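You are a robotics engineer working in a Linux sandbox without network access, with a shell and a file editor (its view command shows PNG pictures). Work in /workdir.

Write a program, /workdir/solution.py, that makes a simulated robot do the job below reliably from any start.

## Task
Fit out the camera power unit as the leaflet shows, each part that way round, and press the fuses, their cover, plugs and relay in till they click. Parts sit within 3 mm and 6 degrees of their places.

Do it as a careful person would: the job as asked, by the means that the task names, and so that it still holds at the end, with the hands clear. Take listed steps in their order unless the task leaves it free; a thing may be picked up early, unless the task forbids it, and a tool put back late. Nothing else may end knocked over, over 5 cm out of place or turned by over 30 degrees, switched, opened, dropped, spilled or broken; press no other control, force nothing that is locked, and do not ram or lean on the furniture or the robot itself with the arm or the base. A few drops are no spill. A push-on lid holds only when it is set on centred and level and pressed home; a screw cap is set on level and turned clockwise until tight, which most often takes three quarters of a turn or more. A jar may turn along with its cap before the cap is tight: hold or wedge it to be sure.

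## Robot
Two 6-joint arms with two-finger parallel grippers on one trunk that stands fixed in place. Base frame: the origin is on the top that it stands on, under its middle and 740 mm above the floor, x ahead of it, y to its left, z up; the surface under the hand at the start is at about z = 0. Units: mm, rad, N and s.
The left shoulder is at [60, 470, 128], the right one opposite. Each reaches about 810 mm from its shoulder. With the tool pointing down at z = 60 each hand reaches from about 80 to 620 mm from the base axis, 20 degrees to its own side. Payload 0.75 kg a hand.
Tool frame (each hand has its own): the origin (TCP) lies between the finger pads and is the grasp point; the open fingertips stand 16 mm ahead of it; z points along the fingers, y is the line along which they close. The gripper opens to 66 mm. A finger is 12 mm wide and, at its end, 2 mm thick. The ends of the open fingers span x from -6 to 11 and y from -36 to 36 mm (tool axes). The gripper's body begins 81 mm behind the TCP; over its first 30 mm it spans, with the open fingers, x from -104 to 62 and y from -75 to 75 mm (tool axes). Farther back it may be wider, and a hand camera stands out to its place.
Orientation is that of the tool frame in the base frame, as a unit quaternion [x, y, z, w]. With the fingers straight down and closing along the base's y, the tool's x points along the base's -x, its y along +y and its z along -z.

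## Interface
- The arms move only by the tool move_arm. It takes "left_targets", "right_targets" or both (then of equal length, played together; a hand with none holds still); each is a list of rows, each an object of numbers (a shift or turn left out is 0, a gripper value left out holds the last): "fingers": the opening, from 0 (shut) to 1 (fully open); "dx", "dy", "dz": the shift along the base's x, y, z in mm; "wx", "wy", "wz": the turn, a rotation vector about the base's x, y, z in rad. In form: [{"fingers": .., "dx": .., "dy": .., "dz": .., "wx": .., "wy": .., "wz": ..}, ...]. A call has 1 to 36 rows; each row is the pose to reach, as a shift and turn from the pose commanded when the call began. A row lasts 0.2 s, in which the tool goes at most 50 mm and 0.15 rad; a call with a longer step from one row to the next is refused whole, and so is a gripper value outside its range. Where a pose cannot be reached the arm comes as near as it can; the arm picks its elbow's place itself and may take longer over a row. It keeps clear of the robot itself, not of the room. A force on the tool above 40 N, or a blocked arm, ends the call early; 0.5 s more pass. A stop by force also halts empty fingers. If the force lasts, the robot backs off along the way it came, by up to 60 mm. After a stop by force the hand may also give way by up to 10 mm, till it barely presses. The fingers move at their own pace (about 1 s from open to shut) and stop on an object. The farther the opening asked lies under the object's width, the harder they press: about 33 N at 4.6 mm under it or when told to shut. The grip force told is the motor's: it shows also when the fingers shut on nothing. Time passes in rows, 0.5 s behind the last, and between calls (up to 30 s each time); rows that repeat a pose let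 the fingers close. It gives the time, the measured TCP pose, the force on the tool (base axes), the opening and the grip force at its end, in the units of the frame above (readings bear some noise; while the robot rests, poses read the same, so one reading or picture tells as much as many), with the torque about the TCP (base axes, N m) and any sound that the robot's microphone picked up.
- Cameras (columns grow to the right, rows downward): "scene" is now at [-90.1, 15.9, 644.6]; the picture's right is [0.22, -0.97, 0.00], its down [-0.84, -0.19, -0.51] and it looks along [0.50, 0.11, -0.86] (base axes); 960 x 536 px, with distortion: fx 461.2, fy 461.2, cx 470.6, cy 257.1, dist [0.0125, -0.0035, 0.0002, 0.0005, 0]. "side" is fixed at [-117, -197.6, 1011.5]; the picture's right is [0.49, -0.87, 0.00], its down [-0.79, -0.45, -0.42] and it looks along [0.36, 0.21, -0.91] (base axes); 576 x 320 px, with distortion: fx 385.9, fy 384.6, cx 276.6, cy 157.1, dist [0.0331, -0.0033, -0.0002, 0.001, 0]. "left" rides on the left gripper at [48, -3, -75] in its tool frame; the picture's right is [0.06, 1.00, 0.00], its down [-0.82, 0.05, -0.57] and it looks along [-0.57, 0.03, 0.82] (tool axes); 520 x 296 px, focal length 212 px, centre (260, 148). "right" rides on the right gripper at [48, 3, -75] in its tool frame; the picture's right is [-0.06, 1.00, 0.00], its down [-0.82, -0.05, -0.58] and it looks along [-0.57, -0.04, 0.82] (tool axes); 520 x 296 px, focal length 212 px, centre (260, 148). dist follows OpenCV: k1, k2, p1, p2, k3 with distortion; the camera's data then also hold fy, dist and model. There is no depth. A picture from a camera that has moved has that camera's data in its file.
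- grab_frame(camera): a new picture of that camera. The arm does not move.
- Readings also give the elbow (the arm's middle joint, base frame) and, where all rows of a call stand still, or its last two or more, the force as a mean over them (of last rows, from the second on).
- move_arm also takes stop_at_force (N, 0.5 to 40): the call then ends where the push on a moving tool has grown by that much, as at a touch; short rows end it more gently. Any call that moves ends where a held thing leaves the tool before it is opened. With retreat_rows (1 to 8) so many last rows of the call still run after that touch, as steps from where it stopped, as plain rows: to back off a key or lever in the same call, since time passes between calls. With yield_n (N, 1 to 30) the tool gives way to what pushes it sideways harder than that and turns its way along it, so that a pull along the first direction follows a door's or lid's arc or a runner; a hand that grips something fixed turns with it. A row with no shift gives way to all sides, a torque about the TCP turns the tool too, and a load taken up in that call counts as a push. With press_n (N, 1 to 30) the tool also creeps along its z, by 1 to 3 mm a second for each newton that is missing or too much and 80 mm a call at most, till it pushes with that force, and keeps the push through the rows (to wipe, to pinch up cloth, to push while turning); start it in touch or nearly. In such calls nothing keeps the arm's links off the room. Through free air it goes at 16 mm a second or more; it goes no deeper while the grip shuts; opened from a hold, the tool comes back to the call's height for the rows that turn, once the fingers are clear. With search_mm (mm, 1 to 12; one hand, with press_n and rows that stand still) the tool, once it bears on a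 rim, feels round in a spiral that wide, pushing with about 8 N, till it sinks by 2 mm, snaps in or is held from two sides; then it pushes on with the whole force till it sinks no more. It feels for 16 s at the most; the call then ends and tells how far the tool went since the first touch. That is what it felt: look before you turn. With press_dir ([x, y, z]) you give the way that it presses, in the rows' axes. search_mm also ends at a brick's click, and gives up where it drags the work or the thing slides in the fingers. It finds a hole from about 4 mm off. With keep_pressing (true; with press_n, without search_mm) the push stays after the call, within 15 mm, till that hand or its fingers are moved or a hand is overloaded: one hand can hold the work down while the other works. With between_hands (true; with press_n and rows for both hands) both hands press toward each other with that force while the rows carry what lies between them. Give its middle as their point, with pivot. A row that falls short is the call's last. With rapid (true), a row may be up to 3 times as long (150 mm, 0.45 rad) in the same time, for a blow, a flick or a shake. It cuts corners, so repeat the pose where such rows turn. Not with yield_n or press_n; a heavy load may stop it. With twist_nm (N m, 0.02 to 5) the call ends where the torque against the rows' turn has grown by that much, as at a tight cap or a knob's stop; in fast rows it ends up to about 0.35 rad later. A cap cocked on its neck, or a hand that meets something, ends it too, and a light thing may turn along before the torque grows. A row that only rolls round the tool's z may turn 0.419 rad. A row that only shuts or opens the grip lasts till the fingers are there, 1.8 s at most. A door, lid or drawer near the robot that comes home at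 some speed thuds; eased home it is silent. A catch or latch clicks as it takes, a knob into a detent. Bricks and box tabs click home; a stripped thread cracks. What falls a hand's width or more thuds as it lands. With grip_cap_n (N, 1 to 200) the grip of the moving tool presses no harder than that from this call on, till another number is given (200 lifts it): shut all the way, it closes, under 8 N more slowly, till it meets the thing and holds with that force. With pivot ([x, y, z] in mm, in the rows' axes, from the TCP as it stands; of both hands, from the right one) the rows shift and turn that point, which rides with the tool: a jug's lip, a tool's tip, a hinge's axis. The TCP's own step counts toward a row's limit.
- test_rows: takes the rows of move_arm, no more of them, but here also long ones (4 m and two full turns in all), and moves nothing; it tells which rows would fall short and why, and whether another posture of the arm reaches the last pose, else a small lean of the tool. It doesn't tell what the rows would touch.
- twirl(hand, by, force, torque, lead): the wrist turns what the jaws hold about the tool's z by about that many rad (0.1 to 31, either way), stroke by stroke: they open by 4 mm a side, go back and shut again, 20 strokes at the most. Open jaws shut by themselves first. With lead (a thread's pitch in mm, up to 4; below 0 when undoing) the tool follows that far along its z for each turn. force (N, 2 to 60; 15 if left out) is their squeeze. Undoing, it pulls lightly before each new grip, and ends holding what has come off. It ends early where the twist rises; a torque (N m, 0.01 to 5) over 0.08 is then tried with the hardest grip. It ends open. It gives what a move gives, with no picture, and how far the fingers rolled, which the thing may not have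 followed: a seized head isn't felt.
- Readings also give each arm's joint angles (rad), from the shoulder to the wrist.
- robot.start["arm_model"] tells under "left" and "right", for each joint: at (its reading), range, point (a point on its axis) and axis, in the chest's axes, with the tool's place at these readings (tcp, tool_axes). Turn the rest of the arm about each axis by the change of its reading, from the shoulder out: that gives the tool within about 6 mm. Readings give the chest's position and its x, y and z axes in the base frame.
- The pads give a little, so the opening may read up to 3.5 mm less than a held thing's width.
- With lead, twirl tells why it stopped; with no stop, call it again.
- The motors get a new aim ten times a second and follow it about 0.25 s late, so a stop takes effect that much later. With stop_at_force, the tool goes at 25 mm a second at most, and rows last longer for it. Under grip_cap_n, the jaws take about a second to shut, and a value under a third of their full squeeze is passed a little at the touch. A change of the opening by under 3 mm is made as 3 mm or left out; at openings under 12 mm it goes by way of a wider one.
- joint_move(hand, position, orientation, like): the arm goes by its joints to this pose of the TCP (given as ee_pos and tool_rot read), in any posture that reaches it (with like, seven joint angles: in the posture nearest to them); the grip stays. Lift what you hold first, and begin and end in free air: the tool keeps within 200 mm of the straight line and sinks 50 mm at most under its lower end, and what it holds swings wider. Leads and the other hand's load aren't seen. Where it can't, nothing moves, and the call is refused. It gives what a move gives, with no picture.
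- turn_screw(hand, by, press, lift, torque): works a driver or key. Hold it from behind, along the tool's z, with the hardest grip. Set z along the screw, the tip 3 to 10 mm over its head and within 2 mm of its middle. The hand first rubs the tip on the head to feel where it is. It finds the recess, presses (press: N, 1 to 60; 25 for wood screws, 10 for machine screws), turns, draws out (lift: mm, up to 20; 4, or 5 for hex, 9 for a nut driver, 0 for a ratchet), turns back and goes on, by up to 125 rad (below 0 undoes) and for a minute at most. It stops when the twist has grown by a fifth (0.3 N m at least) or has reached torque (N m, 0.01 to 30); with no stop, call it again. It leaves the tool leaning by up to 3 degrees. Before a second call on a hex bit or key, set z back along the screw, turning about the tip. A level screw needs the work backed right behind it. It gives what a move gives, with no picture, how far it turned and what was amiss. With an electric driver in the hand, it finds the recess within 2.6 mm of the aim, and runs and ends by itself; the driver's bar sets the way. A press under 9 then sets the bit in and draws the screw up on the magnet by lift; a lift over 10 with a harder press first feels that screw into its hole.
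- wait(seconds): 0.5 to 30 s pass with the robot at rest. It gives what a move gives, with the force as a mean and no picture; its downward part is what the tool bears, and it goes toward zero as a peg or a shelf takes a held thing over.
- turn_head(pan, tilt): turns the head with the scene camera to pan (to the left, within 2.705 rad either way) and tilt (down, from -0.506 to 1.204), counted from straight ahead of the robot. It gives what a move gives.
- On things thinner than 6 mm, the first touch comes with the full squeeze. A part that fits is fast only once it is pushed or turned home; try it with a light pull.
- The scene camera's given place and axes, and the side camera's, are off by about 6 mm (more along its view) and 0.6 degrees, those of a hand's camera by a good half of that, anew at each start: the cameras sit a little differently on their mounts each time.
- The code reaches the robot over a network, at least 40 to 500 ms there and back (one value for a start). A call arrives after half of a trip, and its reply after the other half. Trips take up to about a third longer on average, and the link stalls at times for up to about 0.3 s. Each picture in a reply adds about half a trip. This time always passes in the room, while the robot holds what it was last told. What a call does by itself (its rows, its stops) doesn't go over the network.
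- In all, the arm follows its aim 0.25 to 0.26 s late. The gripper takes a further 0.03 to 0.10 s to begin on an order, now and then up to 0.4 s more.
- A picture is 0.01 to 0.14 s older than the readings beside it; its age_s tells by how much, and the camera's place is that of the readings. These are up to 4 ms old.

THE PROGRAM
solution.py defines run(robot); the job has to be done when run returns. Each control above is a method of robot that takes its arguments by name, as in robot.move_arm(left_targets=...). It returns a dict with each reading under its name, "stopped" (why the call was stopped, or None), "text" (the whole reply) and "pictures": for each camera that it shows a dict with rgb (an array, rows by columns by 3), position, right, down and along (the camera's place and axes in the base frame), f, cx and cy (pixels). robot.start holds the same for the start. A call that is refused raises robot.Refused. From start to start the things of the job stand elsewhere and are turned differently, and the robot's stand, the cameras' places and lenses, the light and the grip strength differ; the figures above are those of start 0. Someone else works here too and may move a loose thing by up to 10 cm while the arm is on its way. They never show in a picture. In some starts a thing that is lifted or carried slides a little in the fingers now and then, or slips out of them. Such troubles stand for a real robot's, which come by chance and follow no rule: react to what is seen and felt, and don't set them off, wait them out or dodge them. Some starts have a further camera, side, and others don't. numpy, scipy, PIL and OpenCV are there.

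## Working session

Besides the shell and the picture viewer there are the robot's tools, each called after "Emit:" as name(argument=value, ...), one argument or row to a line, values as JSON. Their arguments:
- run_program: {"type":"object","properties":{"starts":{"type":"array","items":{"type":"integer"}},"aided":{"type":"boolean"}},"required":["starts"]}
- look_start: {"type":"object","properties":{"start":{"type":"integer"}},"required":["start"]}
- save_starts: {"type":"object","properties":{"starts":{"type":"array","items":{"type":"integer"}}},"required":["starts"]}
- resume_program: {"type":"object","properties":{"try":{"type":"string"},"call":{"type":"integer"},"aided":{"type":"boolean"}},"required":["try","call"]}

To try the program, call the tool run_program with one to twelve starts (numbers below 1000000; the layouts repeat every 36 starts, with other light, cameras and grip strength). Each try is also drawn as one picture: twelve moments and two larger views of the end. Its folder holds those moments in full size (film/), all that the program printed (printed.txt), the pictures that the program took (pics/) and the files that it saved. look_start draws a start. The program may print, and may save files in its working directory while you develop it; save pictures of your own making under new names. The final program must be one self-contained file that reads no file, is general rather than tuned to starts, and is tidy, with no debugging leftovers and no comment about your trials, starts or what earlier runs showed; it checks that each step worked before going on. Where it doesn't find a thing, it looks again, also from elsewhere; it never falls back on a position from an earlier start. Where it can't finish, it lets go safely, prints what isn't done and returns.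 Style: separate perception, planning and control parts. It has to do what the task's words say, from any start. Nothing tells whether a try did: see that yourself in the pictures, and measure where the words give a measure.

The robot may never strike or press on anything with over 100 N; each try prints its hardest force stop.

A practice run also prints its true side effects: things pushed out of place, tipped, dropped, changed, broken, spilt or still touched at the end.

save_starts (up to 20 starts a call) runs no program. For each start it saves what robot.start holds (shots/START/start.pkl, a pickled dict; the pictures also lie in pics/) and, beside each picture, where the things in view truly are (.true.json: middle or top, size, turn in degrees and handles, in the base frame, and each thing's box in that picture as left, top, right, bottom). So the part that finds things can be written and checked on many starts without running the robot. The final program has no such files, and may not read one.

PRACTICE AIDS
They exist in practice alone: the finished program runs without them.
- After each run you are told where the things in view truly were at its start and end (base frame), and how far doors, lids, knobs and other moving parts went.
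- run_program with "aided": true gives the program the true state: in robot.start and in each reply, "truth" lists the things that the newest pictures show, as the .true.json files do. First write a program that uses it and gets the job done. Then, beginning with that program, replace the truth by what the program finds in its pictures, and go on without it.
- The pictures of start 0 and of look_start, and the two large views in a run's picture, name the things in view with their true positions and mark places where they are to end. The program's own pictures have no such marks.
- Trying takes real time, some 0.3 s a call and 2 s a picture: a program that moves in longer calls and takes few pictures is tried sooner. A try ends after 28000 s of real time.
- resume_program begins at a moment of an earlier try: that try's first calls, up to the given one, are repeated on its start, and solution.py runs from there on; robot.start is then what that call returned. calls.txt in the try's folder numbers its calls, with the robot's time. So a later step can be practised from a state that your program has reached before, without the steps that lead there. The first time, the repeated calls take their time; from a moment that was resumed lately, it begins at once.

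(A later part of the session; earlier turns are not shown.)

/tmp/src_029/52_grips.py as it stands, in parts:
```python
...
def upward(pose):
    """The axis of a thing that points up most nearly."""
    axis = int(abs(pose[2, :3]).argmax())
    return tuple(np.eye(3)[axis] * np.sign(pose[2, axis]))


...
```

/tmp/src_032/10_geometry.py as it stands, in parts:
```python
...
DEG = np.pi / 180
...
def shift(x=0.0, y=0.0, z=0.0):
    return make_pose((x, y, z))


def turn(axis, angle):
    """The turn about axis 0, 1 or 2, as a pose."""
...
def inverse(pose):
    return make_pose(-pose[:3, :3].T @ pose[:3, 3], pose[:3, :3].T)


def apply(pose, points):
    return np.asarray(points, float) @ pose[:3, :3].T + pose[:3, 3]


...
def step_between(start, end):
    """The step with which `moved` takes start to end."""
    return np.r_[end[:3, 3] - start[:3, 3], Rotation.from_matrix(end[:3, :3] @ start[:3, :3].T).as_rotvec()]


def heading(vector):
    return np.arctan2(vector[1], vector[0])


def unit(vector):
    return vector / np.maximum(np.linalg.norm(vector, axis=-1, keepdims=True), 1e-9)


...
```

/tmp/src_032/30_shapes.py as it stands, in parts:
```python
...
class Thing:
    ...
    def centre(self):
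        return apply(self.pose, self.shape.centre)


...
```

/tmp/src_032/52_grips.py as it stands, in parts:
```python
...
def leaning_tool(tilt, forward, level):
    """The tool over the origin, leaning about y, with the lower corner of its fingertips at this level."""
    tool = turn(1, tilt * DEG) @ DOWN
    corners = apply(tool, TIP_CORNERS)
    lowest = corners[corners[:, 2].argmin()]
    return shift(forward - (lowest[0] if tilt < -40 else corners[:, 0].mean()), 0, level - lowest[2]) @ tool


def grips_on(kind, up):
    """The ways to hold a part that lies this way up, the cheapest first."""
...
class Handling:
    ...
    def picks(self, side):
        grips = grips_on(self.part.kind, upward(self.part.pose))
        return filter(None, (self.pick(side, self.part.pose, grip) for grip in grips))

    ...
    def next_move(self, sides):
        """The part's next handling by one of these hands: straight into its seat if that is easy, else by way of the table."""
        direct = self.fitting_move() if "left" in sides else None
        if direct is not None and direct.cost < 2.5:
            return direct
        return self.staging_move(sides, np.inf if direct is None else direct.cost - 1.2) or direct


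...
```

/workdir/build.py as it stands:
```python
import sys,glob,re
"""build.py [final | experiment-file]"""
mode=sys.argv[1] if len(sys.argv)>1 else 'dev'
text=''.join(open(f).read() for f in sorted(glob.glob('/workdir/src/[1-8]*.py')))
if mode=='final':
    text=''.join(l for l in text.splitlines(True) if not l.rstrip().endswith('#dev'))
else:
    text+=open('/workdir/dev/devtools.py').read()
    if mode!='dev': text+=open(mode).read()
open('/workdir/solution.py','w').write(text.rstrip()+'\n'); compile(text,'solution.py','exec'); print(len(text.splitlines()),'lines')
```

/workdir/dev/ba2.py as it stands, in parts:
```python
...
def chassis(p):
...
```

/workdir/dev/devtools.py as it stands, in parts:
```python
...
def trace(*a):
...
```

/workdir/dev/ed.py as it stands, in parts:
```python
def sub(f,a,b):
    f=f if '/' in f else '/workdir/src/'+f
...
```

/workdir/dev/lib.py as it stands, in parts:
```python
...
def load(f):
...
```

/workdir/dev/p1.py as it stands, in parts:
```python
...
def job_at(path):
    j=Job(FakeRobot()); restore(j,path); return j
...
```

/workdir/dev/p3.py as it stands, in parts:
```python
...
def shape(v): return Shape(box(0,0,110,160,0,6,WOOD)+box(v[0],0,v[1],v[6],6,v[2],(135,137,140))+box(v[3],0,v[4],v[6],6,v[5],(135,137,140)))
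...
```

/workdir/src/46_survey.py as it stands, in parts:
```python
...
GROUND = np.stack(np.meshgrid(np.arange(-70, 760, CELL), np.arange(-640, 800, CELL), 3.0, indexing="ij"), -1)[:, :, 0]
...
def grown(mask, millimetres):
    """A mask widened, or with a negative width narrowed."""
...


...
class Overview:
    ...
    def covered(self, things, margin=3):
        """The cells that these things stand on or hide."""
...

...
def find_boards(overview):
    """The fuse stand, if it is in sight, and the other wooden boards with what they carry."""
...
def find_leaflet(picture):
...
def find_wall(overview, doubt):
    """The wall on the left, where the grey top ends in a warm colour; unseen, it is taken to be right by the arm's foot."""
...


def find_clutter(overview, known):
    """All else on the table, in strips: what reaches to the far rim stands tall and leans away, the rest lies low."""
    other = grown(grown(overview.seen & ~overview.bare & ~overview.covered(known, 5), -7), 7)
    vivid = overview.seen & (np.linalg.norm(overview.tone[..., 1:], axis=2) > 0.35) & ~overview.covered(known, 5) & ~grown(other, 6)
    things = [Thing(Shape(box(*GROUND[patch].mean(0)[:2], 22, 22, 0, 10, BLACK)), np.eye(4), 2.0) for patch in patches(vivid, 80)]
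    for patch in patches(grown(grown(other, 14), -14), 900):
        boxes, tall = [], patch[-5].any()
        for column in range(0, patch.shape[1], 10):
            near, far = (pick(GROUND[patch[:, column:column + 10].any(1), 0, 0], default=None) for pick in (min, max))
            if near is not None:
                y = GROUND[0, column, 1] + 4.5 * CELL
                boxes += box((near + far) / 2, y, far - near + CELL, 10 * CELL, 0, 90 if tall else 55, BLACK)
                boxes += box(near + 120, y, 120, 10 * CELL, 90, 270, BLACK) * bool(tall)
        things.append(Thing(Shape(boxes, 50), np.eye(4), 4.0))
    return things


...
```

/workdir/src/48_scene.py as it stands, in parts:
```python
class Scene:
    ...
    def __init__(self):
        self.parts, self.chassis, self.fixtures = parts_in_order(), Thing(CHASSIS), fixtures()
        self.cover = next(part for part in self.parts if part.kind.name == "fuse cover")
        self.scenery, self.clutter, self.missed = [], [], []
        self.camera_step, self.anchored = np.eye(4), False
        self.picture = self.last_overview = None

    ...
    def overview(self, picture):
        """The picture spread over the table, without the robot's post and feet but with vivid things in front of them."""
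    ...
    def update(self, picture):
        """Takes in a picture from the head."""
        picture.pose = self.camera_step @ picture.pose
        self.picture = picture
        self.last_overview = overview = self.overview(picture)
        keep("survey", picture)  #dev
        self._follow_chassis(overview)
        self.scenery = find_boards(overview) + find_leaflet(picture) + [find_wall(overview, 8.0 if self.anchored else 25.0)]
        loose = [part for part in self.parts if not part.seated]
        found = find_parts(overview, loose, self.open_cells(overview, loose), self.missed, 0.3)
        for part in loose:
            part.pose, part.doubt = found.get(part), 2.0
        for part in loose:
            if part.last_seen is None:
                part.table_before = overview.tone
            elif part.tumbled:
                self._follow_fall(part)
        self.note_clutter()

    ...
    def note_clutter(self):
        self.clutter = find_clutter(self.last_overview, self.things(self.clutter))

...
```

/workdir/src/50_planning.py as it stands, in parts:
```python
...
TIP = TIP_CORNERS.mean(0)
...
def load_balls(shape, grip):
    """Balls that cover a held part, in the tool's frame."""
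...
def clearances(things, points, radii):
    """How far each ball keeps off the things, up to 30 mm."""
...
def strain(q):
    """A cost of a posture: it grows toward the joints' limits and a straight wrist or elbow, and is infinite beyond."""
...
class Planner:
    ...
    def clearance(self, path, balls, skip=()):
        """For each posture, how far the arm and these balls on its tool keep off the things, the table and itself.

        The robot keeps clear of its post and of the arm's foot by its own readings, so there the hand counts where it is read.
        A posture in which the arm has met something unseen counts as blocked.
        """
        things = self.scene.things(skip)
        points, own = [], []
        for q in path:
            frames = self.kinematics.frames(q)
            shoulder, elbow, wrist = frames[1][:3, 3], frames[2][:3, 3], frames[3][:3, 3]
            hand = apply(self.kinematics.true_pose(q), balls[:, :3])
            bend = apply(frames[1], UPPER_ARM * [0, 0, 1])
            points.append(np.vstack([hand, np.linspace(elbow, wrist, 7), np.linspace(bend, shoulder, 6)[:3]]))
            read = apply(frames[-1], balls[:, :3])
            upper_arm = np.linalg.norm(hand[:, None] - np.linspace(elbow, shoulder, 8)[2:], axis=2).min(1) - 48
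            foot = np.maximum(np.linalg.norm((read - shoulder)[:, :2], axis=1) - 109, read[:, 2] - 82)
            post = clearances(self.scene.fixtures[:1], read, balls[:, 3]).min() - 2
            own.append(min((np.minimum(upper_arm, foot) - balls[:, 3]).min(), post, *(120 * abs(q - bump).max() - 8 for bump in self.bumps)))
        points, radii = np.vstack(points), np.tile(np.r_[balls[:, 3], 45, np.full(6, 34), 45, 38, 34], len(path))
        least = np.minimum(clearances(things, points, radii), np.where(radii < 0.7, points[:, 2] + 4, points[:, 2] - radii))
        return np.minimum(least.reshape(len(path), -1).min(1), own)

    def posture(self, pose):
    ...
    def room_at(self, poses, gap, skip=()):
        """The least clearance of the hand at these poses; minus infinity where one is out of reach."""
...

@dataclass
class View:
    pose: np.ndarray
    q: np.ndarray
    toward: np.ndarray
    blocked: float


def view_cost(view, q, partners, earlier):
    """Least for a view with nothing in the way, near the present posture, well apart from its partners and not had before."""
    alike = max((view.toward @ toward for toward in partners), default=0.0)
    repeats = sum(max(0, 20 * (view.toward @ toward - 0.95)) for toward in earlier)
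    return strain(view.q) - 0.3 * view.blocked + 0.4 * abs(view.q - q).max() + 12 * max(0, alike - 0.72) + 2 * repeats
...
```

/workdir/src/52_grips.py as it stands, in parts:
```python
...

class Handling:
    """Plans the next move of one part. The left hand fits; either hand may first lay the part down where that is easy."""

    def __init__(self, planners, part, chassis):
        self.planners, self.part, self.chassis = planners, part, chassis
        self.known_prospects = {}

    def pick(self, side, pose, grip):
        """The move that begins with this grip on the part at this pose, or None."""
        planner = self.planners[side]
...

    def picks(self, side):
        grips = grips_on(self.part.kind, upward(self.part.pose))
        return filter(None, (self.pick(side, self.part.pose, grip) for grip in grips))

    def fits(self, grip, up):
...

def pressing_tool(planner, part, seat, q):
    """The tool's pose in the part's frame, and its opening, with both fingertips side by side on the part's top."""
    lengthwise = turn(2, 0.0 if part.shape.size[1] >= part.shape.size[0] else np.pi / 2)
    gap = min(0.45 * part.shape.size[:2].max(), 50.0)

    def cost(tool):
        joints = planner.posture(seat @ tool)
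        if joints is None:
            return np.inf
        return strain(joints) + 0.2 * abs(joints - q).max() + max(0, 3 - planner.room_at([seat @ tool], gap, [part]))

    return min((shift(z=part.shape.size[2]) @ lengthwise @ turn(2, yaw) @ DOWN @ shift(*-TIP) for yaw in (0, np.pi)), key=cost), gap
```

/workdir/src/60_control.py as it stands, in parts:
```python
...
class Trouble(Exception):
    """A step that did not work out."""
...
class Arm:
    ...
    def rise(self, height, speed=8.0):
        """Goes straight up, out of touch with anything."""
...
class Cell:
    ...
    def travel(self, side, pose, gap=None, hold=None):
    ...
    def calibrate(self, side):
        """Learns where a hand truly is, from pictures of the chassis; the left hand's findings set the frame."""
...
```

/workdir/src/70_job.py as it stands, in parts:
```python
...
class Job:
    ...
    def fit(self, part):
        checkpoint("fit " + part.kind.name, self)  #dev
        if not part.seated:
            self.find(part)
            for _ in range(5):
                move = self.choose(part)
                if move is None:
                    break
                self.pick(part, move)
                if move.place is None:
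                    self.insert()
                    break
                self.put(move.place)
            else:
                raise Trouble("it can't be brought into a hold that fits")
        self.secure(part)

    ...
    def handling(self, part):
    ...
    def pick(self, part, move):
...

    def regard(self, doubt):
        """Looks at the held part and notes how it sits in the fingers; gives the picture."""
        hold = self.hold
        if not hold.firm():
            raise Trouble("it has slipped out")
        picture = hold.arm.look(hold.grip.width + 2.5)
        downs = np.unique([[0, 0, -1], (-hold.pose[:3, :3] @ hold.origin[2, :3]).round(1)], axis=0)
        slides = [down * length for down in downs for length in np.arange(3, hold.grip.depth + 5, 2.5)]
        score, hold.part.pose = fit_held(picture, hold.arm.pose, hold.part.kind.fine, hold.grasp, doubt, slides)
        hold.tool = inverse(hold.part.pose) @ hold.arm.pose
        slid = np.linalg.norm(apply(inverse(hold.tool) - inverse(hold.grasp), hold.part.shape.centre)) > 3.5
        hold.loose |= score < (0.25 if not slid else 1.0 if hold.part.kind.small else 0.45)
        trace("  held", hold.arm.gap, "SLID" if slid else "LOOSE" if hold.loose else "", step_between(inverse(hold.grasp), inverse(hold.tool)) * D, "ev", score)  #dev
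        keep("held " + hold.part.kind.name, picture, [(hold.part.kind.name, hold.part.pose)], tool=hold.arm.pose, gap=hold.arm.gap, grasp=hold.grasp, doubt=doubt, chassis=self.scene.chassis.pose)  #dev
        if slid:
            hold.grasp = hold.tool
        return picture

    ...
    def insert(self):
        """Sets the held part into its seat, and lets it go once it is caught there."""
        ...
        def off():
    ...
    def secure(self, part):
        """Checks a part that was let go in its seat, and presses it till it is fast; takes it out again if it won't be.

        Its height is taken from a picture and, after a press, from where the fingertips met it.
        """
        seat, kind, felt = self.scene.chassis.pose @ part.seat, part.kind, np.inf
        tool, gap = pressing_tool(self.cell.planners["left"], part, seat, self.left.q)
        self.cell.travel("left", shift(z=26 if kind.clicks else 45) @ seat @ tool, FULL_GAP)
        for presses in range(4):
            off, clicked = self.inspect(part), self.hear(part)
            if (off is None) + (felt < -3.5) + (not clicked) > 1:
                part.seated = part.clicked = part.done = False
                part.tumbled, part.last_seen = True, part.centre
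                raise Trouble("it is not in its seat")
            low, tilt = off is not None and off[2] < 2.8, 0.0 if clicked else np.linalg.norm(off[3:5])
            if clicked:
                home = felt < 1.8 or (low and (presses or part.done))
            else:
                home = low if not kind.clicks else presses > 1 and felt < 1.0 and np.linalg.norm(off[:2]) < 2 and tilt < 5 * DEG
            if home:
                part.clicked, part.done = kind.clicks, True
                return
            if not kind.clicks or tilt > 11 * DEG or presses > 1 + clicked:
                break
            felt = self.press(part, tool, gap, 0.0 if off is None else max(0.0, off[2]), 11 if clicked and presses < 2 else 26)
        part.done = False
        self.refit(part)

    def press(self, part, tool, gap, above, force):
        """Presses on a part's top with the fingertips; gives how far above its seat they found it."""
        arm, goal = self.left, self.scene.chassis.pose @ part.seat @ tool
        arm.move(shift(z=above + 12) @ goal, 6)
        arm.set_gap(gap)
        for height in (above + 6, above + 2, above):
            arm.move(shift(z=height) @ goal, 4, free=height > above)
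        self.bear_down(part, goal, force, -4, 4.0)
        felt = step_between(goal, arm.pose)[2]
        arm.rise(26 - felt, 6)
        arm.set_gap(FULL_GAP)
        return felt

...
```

View /workdir/view/a.png

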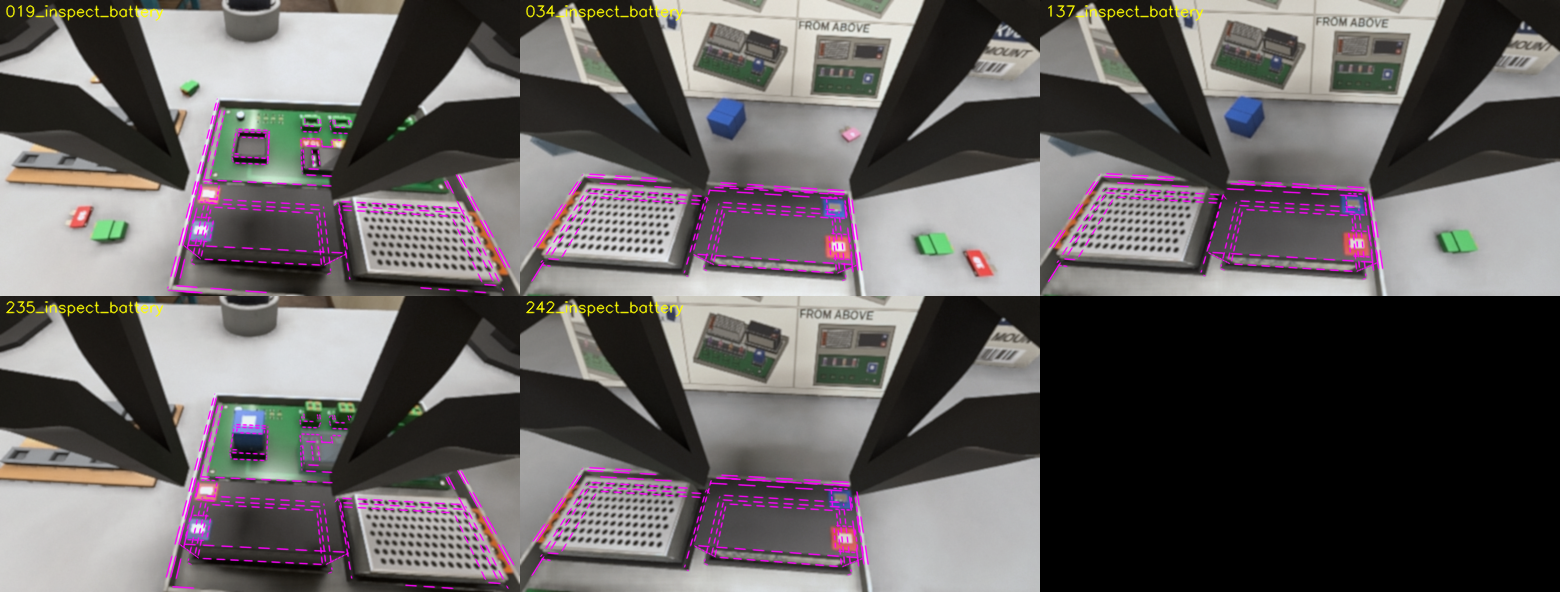

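```bash
cd /workdir; cp -r src /tmp/src_033; cat > /tmp/e1.py <<'E'
import sys; sys.path.insert(0,'dev')
from ed import sub
# clutter
sub('46_survey.py','''def find_clutter(overview, known):
    """All else on the table, in strips: what reaches to the far rim stands tall and leans away, the rest lies low."""
    other = grown(grown(overview.seen & ~overview.bare & ~overview.covered(known, 5), -7), 7)
    vivid = overview.seen & (np.linalg.norm(overview.tone[..., 1:], axis=2) > 0.35) & ~overview.covered(known, 5) & ~grown(other, 6)
''','''def find_clutter(overview, known, wall):
    """All else on the table, in strips: what reaches to the far rim stands tall and leans away, the rest lies low."""
    arms = (GROUND[..., 0] < 170) & (abs(GROUND[..., 1]) > 470)
    unknown = overview.seen & ~overview.covered(known, 5) & ~arms & (GROUND[..., 1] < wall.pose[1, 3] - 25)
    other = grown(grown(unknown & ~overview.bare, -7), 7)
    vivid = unknown & (np.linalg.norm(overview.tone[..., 1:], axis=2) > 0.35) & ~grown(other, 6)
''')
sub('48_scene.py','find_clutter(self.last_overview, self.things(self.clutter))','find_clutter(self.last_overview, self.things(self.clutter), self.wall)')
sub('48_scene.py','''        self.scenery = find_boards(overview) + find_leaflet(picture) + [find_wall(overview, 8.0 if self.anchored else 25.0)]
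''','''        self.wall = find_wall(overview, 8.0 if self.anchored else 25.0)
        self.scenery = find_boards(overview) + find_leaflet(picture) + [self.wall]
''')
sub('48_scene.py','self.picture = self.last_overview = None','self.picture = self.last_overview = self.wall = None')
sub('50_planning.py','axis=1) - 109, read[:, 2] - 82)','axis=1) - 112, read[:, 2] - 84)')
# touch check
sub('70_job.py','''            if clicked:
                home = felt < 1.8 or (low and (presses or part.done))
            else:
                home = low if not kind.clicks else presses > 1 and felt < 1.0 and np.linalg.norm(off[:2]) < 2 and tilt < 5 * DEG
            if home:
                part.clicked, part.done = kind.clicks, True
                return
            if not kind.clicks or tilt > 11 * DEG or presses > 1 + clicked:
                break
            felt = self.press(part, tool, gap, 0.0 if off is None else max(0.0, off[2]), 11 if clicked and presses < 2 else 26)
''','''            if not kind.clicks:
                home, forces = low or felt < 2.5, (6,)
            elif clicked:
                home, forces = felt < 1.8 or (low and (presses or part.done)), (11, 11, 26)
            else:
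                home, forces = presses > 1 and felt < 1.0 and np.linalg.norm(off[:2]) < 2 and tilt < 5 * DEG, (26, 26)
            if home:
                part.clicked, part.done = kind.clicks, True
                return
            if tilt > 11 * DEG or presses >= len(forces):
                break
            felt = self.press(part, tool, gap, 0.0 if off is None else max(0.0, off[2]), forces[presses])
''')
sub('70_job.py','''        arm, goal = self.left, self.scene.chassis.pose @ part.seat @ tool
        arm.move(shift(z=above + 12) @ goal, 6)''','''        arm, goal, before = self.left, self.scene.chassis.pose @ part.seat @ tool, self.left.pose[2, 3]
        arm.move(shift(z=above + 12) @ goal, 6)''')
sub('70_job.py','arm.rise(26 - felt, 6)','arm.rise(before - arm.pose[2, 3], 6)')
# shove
sub('52_grips.py','''class Handling:
''','''@dataclass
class Shove:
    """A push along the table with the fingertips, from a pose of the tool by a step."""
    side: str
    gap: float
    start: np.ndarray
    step: np.ndarray
    cost: float


class Handling:
''')
sub('52_grips.py','''    def picks(self, side):
        grips = grips_on(self.part.kind, upward(self.part.pose))
        return filter(None, (self.pick(side, self.part.pose, grip) for grip in grips))
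''','''    def picks(self, side, step=(0, 0, 0)):
        """The hand's possible moves on the part, where it lies or this step away."""
        pose = shift(*step) @ self.part.pose
        return filter(None, (self.pick(side, pose, grip) for grip in grips_on(self.part.kind, upward(pose))))
''')
sub('52_grips.py','''

def pressing_tool(''','''
    def shoves(self, yaw, length):
        """The ways to push the part so far in this direction, low enough not to tip it."""
        part, frame = self.part, shift(*self.part.centre[:2]) @ turn(2, yaw)
        corners = apply(inverse(frame) @ part.pose, part.shape.corners)
        low, (long, wide, high) = corners.min(0), np.ptp(corners, axis=0)
        gap, step = 0.0 if part.kind.small else 0.4 * wide, frame[:3, 0] * (length + 4)
        for (side, planner), tilt, roll in product(self.planners.items(), (-20, -35, 0), (0, np.pi)):
            tool = leaning_tool(tilt, low[0] - 10, max(0, low[2]) + min(0.45 * high, 0.25 * long))
            start = frame @ tool @ shift(*TIP) @ turn(2, roll) @ shift(*-TIP)
            room = planner.room_at([shift(z=high) @ start] + [shift(*step * share) @ start for share in np.linspace(0, 1, 6)], gap, [part])
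            if room > -1 and planner.room_at([start], gap) > -1:
                yield Shove(side, gap, start, step, length / 20 + strain(planner.posture(start)) + max(0, 3 - room))

    def best_shove(self):
        """The push that most easily brings a part that can't be taken to where it can; None if there is none."""
        part, best = self.part, None
        things, body = self.planners["left"].scene.things([part]), load_balls(part.shape, inverse(shift(z=2) @ part.pose))
        along = max(part.pose[:2, :3].T, key=np.linalg.norm)
        for turns in range(12):
            yaw = heading(along) + turns * 30 * DEG
            way = turn(2, yaw)[:3, 0]
            rooms = [clearances(things, body[:, :3] + way * gone, body[:, 3]).min() for gone in range(0, 76, 2)]
            for length in (length for length in (15, 30, 50, 75) if min(rooms[:length // 2 + 1]) > min(rooms[0], 1) - 1):
                shove = min(self.shoves(yaw, length), key=lambda shove: shove.cost, default=None)
                if shove is not None and (best is None or shove.cost < best.cost):
                    moves = (move for side in self.planners for move in islice(self.picks(side, way * length), 6))
                    shove.cost += min((move.cost for move in moves), default=12.0) + (turns % 3 > 0)
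                    best = shove if best is None or shove.cost < best.cost else best
        return best


def pressing_tool(''')
sub('70_job.py','''                if move is None:
                    break
                self.pick(part, move)
''','''                if move is None:
                    break
                if isinstance(move, Shove):
                    self.shove(part, move)
                    continue
                self.pick(part, move)
''')
sub('70_job.py','''        if move is None:
            raise Trouble("there is no way to take it")
''','''        if move is None or len(part.failed_picks) > 1:
            move = self.handling(part).best_shove() or move
        if move is None:
            raise Trouble("there is no way to take it")
''')
sub('70_job.py','''    def regard(self, doubt):''','''    def shove(self, part, shove):
        """Pushes the part along, for as far as it goes lightly."""
        self.cell.calibrate(shove.side)
        arm, start = self.cell.arms[shove.side], shove.start
        lift = apply(part.pose, part.shape.corners)[:, 2].max() - apply(start, TIP)[2] + 12
        trace("shove", part.kind.name, shove.side, shove.step, "cost", shove.cost, start[:3, 2])  #dev
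        self.cell.travel(shove.side, shift(z=lift) @ start, shove.gap)
        part.failed_picks.clear()
        steps = np.linspace(0, shove.step, int(np.linalg.norm(shove.step) / 12) + 2)
        for step in [[0, 0, lift - 9], [0, 0, 2], *steps]:
            went = arm.move(shift(*step) @ start, 5, free=step[2] > 0)
            trace("  shoved", step, step_between(shift(*step) @ start, arm.pose) * D, arm.force)  #dev
            if not went or np.linalg.norm(step_between(shift(*step) @ start, arm.pose)[:3]) > 8:
                break
        way = unit(shove.step)
        part.pose = shift(*way * max(0.0, (arm.pose - start)[:3, 3] @ way - 4)) @ part.pose
        part.last_seen = part.centre
        arm.move(shift(*-5 * way) @ arm.pose, 5, free=False)
        arm.rise(lift + 10, 6)

    def regard(self, doubt):''')
E
python3 /tmp/e1.py; head -30 src/10_geometry.py; grep -n "def heading" -A4 src/10_geometry.py; cat dev/feas.py; sed -n 1,200p dev/devtools.py | grep -n "def _pack" -A45
```

```text
"""Fits out the camera power unit: supply, battery, fuses, fuse cover, plugs and relay.

The file is made of five parts: geometry and models, perception, planning, control, and the job.
Lengths are in mm and angles in rad; a pose is a 4 x 4 matrix, in the base frame unless said otherwise.
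"""
from contextlib import suppress
from dataclasses import dataclass, field
from itertools import product

import cv2
import numpy as np
from scipy.optimize import least_squares
from scipy.spatial.transform import Rotation

cv2.setNumThreads(1)
DEG = np.pi / 180


# ======================================================================================
# Geometry and models
# ======================================================================================

def make_pose(position=(0, 0, 0), rotation=None):
    pose = np.eye(4)
    pose[:3, 3] = position
    if rotation is not None:
        pose[:3, :3] = rotation
    return pose


62:def heading(vector):
63-    return np.arctan2(vector[1], vector[0])
64-
65-
66-def unit(vector):
"""feas.py seed starts... : offline planning of whole layouts from truth"""
from lib import *
from truthlib import things as TT
NM={'supply':'supply module','battery':'backup battery','plug':'output plug','relay':'blue relay'}
VERBOSE[0]=False
def world(s,rng):
    T=TT(s); sc=Scene(); left=list(T); miss=[]
    g=lambda n: next((t for t in T if t['name']==n),None)
    ch=g('power unit chassis'); c=ch['centre'] if ch else {31:[263,150],33:[263,200]}.get(s,[313,200]) ; sc.chassis.pose=shift(c[0],c[1])
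    t=g('fuse stand')
    if t: sc.scenery.append(Thing(STAND,shift(*t['centre'][:2])@turn(2,t['yaw']*DEG+np.pi/2),0))
    t=g('leaflet'); sc.scenery.append(Thing(LEAFLET,(shift(*t['centre'][:2])@turn(2,t['yaw']*DEG+np.pi/2)@shift(-96) if t else shift(c[0]+220,c[1]+30))@LEAFLET_LEAN,6))
    sc.scenery.append(Thing(Shape(box(0,0,170,160,0,8,WOOD)+box(0,0,148,138,8,32,WOOD)),shift(c[0]+25,c[1]-520),2))
    sc.scenery.append(Thing(Shape(box(300,50,1500,100,0,900,WHITE)),shift(0,c[1]+485),8))
    for p in sc.parts:
        t=next((t for t in left if t['name']==NM.get(p.kind.name,p.kind.name)),None)
        if t is None: miss.append(p.kind.name); continue
        left.remove(t); R=turn(2,t['yaw']*DEG)@(turn(1,t['tilt']*DEG) if p.kind.small else np.eye(4))
        if p.kind.name=='plug': R=turn(2,t['yaw']*DEG)@turn(0,t['tilt']*DEG)@turn(2,np.pi/2)
        p.pose=shift(*t['centre'])@R@shift(*-p.shape.centre); p.doubt=2
        if t['tilt'] in (0,90) and t['centre'][2]<p.shape.size.min()/2+1.5: p.pose=shift(z=-apply(p.pose,p.shape.corners)[:,2].min())@p.pose
    pl={}
    for side in ('left','right'):
        k=Kinematics(side); k.errors=k.USUAL_ERRORS+np.r_[rng.normal(size=6)*[.015,.015,.015,.04,.03,.04],np.zeros(16)]; pl[side]=Planner(k,sc)
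    return sc,pl,miss
def play(s,seed):
    sc,pl,miss=world(s,np.random.default_rng(seed*100+s)); out=[]; ch=sc.chassis.pose
    for p in sc.parts:
        if p.pose is not None:
            p.doubt=0; note=''; at=p.centre
            for k in range(5):
                t0=time.time(); m=Handling(pl,p,ch).next_move(['left','right']); t0=time.time()-t0; note+=' SLOW%d'%t0 if t0>12 else ''
                if m is None: note+=' NONE'; break
                P=pl[m.side]; vs=[v for f in (0,35) for v in P.views(p.centre,(145 if p.kind.small else 205)+f,(-10,0,15),14,[p])] or P.views(p.centre,(215 if p.kind.small else 275),(-25,0,25,45),8.,[p])
                spread=min((a.toward@b.toward for a in vs for b in vs),default=9)
                note+=' %s%.1f'%(m.side[0],m.cost)+(' NOVIEW' if not vs else ' NARROW' if spread>.93 else '')
                if vs and P.route(vs[0].q,shift(z=m.grip.depth+14)@p.pose@m.grip.pose,hand_balls(66),5,34) is None: note+=' NOROUTE'
                if m.place is None: break
                p.pose=m.place
            else: note+=' LOOP'
            if any(x.isupper() for x in note) or k>1 or m.cost>3.5: out.append('%s(%d %d)%s'%(p.kind.name[:4],*at[:2],note))
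        p.pose=ch@p.seat; p.doubt=0; p.seated=True
    print(s,ch[:2,3],'miss',len(miss),'|'.join(out),flush=True)
if __name__=='__main__':
    for s in map(int,sys.argv[2:]): play(s,int(sys.argv[1]))
33:def _pack(t): return ({id(STAND):'stand',id(LEAFLET):'leaflet'}.get(id(t.shape)) or [(l,h,(60,60,60)) for l,h in zip(t.shape.low,t.shape.high)],t.pose,t.doubt)
34-def _unpack(b,T,u): return Thing(STAND if b=='stand' else LEAFLET if b=='leaflet' else Shape(b,20),T,u)
35-def checkpoint(name,job):
36-    c,s=job.cell,job.scene; n=_R[0].n; os.makedirs('keep',exist_ok=True)
37-    d=dict(n=n,N=_N[0],arms={h:dict(errors=a.kinematics.errors,mount=a.kinematics.mount,rm=a.kinematics.read_mount,fs=a.friction.state.copy(),fd=a.friction.doubt.copy(),aim=a.aim,sure=a.sure,sounds=list(a.sounds)) for h,a in c.arms.items()},
38-           cal=set(c.calibrated),parked=set(c.parked),chassis=s.chassis.pose,step=s.camera_step,tones=None if s.last_overview is None else s.last_overview.tone.astype('f2'),
39-           parts=[(p.pose,p.doubt,p.seat,p.seated,p.done,p.last_seen,p.clicked,p.tumbled) for p in s.parts],scenery=[_pack(t) for t in s.scenery],clutter=[_pack(t) for t in s.clutter])
40-    h=job.hold; d['hold']=h and (h.arm.side,s.parts.index(h.part),(h.grip.pose,h.grip.width,h.grip.depth,h.grip.cost,h.grip.up),h.origin,h.grasp,h.tool)
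41-    pickle.dump(d,open('keep/state_%d.pkl'%n,'wb')); trace('CHECKPOINT',n,name)
42-def restore(job,path):
43-    d=pickle.load(open(path,'rb')); c,s=job.cell,job.scene; s.chassis.pose=d['chassis']; c.calibrated,c.parked=d['cal'],d['parked']; s.camera_step=d['step']; s.anchored='left' in d['cal']
44-    for p in s.parts: p.table_before=None if d['tones'] is None else np.pad(d['tones'].astype('f4'),((0,0),(0,GROUND.shape[1]-d['tones'].shape[1]),(0,0)))
45-    for h,x in d['arms'].items():
46-        a=c.arms[h]; a.kinematics.errors,a.kinematics.mount,a.friction.state,a.friction.doubt,a.aim,a.sure,a.sounds=x['errors'],x['mount'],x['fs'],x['fd'],x['aim'],x['sure'],x['sounds']; a.kinematics.read_mount=x.get('rm',a.kinematics.read_mount)
47-    for p,x in zip(s.parts,d['parts']): p.pose,p.doubt,p.seat,p.seated,p.done,p.last_seen,p.clicked,p.tumbled=(*x,False)[:8]
48-    s.scenery=[_unpack(*x) for x in d['scenery']]; s.clutter=[_unpack(*x) for x in d['clutter']]
49-    h=d.get('hold'); job.hold=h and Hold(c.arms[h[0]],s.parts[h[1]],Grip(*h[2]),*h[3:])
50-    return d
51-def resumed(job):
52-    if STATE: d=restore(job,STATE); _R[0].n=d['n']; _N[0]=d['N']
53-    return job
54-
55-def judge(robot):
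56-    robot.turn_head(pan=0.1,tilt=0.98); T=robot.grab_frame(camera='scene').get('truth')
57-    if not T: return
58-    pickle.dump(T,open('keep/end.pkl','wb'))
59-    if not robot.chassis: return
60-    ch=robot.chassis[0]; C=shift(*ch['centre'][:2])@turn(2,ch['yaw']*DEG+np.pi/2); bad=[]
61-    for p in parts_in_order():
62-        want=apply(C@p.seat,p.shape.centre); ts=[t for t in T if t['name']==NAMES.get(p.kind.name,p.kind.name)]
63-        if not ts: bad.append(p.kind.name+' unseen'); continue
64-        t=min(ts,key=lambda t:np.linalg.norm(np.array(t['centre'])-want)); off=np.array(t['centre'])-want
65-        yaw=t['yaw']-ch['yaw']; span=360/p.kind.ways_round; yaw=(yaw+span/2)%span-span/2
66-        if np.linalg.norm(off[:2])>2.5 or abs(off[2])>1.6 or t.get('tilt',0)>4 or abs(yaw)>4: bad.append('%s %s y%d t%d'%(p.kind.name,off.round(0),yaw,t.get('tilt',0)))
67-    trace('VERDICT','GOOD' if not bad else 'BAD %d: '%len(bad)+'; '.join(bad[:3]))
```

```bash
cd /workdir; sed -i 's/^from itertools import product/from itertools import islice, product/' src/10_geometry.py; cat > dev/x4.py <<'E'
from p1 import *
def show(j,part):
    h=j.handling(part); t=time.time(); m=h.next_move(['left','right']); print('move',m and (m.side,round(m.cost,1),m.grip.depth,m.place is not None),round(time.time()-t,1))
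    t=time.time(); s=h.best_shove(); print('shove',s and (s.side,s.gap,s.step,round(s.cost,1),s.start[:3,2],apply(s.start,TIP)),round(time.time()-t,1))
if __name__=='__main__':
    j=job_at('runs/033_start67/keep/state_72.pkl'); part=j.scene.parts[1]
    part.pose=load('runs/033_start67/keep/017_look_battery.pkl')['items'][0][1]; part.doubt=0; print(part.centre); show(j,part)
    j=job_at('runs/033_start33/keep/state_46.pkl'); part=j.scene.parts[0]
    p=load('runs/033_start33/keep/011_survey.pkl')['p']; p.pose=inverse(j.scene.camera_step)@p.pose; j.scene.update(p)
    for t in j.scene.clutter: print(t.shape.size.round(), t.centre.round())
    part.pose=load('runs/033_start33/keep/012_look_supply.pkl')['items'][0][1]; part.doubt=0; show(j,part)
    for q in j.scene.parts[1:3]+j.scene.parts[-1:]: print(q.kind.name,q.centre); show(j,q)
E
OMP_NUM_THREADS=1 python3 dev/x4.py; OMP_NUM_THREADS=1 python3 dev/feas.py 1 31 33 30
```

```text
[161.63 355.22  26.85]
move None 0.2
shove ('left', np.float64(17.590741110543007), array([-38.51, -37.86,   0.  ]), np.float64(3.7), array([-0.41, -0.4 , -0.82]), array([203.45, 396.33,  27.63])) 2.1
  chassis from the head 0.9487179487179487 296 [-0.01 -0.01 -0.   -0.   -0.   -0.01]
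  spotted batt 87 (226 403) fuse 82 (406 452) supp 63 (319 605) plug 96 (356 -57) plug 93 (187 -209) plug 93 (443 74) purp 92 (135 352) plug 90 (404 162) red  89 (421 -66) oran 71 (92 -66) rela 59 (-11 -89) pink 54 (134 -40)
[389. 620. 270.] [ 682. -331.  135.]
[ 98. 160.  55.] [ 230. -521.   28.]
[181. 140. 270.] [780. 589. 135.]
[ 86. 120.  55.] [ 378. -521.   28.]
[106.  20.  55.] [ 236. -631.   28.]
[70. 40. 55.] [ 362. -621.   28.]
move ('left', np.float64(0.0), 18.0, False) 0.1
shove ('left', np.float64(20.630403363440248), array([-6.38, 17.9 ,  0.  ]), np.float64(1.4), array([-0.11,  0.32, -0.94]), array([337.66, 550.14,  18.25])) 1.1
battery [226.15 403.83  26.1 ]
move ('left', np.float64(0.0), 22.0, False) 0.1
shove ('left', np.float64(38.84000000000001), array([-2.64, 18.82,  0.  ]), np.float64(0.8), array([-0.05,  0.34, -0.94]), array([230.54, 372.57,  12.84])) 1.2
purple fuse [135.5  352.14   2.55]
move ('left', np.float64(1.6), np.float64(4.7), True) 0.4
shove ('left', 0.0, array([-3.3 , 18.71,  0.  ]), np.float64(2.7), array([-0.06,  0.34, -0.94]), array([138.89, 332.89,   4.35])) 1.4
relay [-11.68 -89.19  14.05]
move ('right', np.float64(2.5), 18.0, True) 0.3
shove ('right', 0.0, array([-31.95,  11.63,   0.  ]), np.float64(3.2), array([-0.54,  0.2 , -0.82]), array([ 14.68, -98.78,  12.47])) 3.9
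31 [263. 150.] miss 0 batt(161 353) l9.3
33 [263. 200.] miss 0 oran(89 -66) l0.3 NARROW
30 [313. 100.] miss 0 
```

```bash
cd /workdir; python3 build.py dev
```

```text
2670 lines
```

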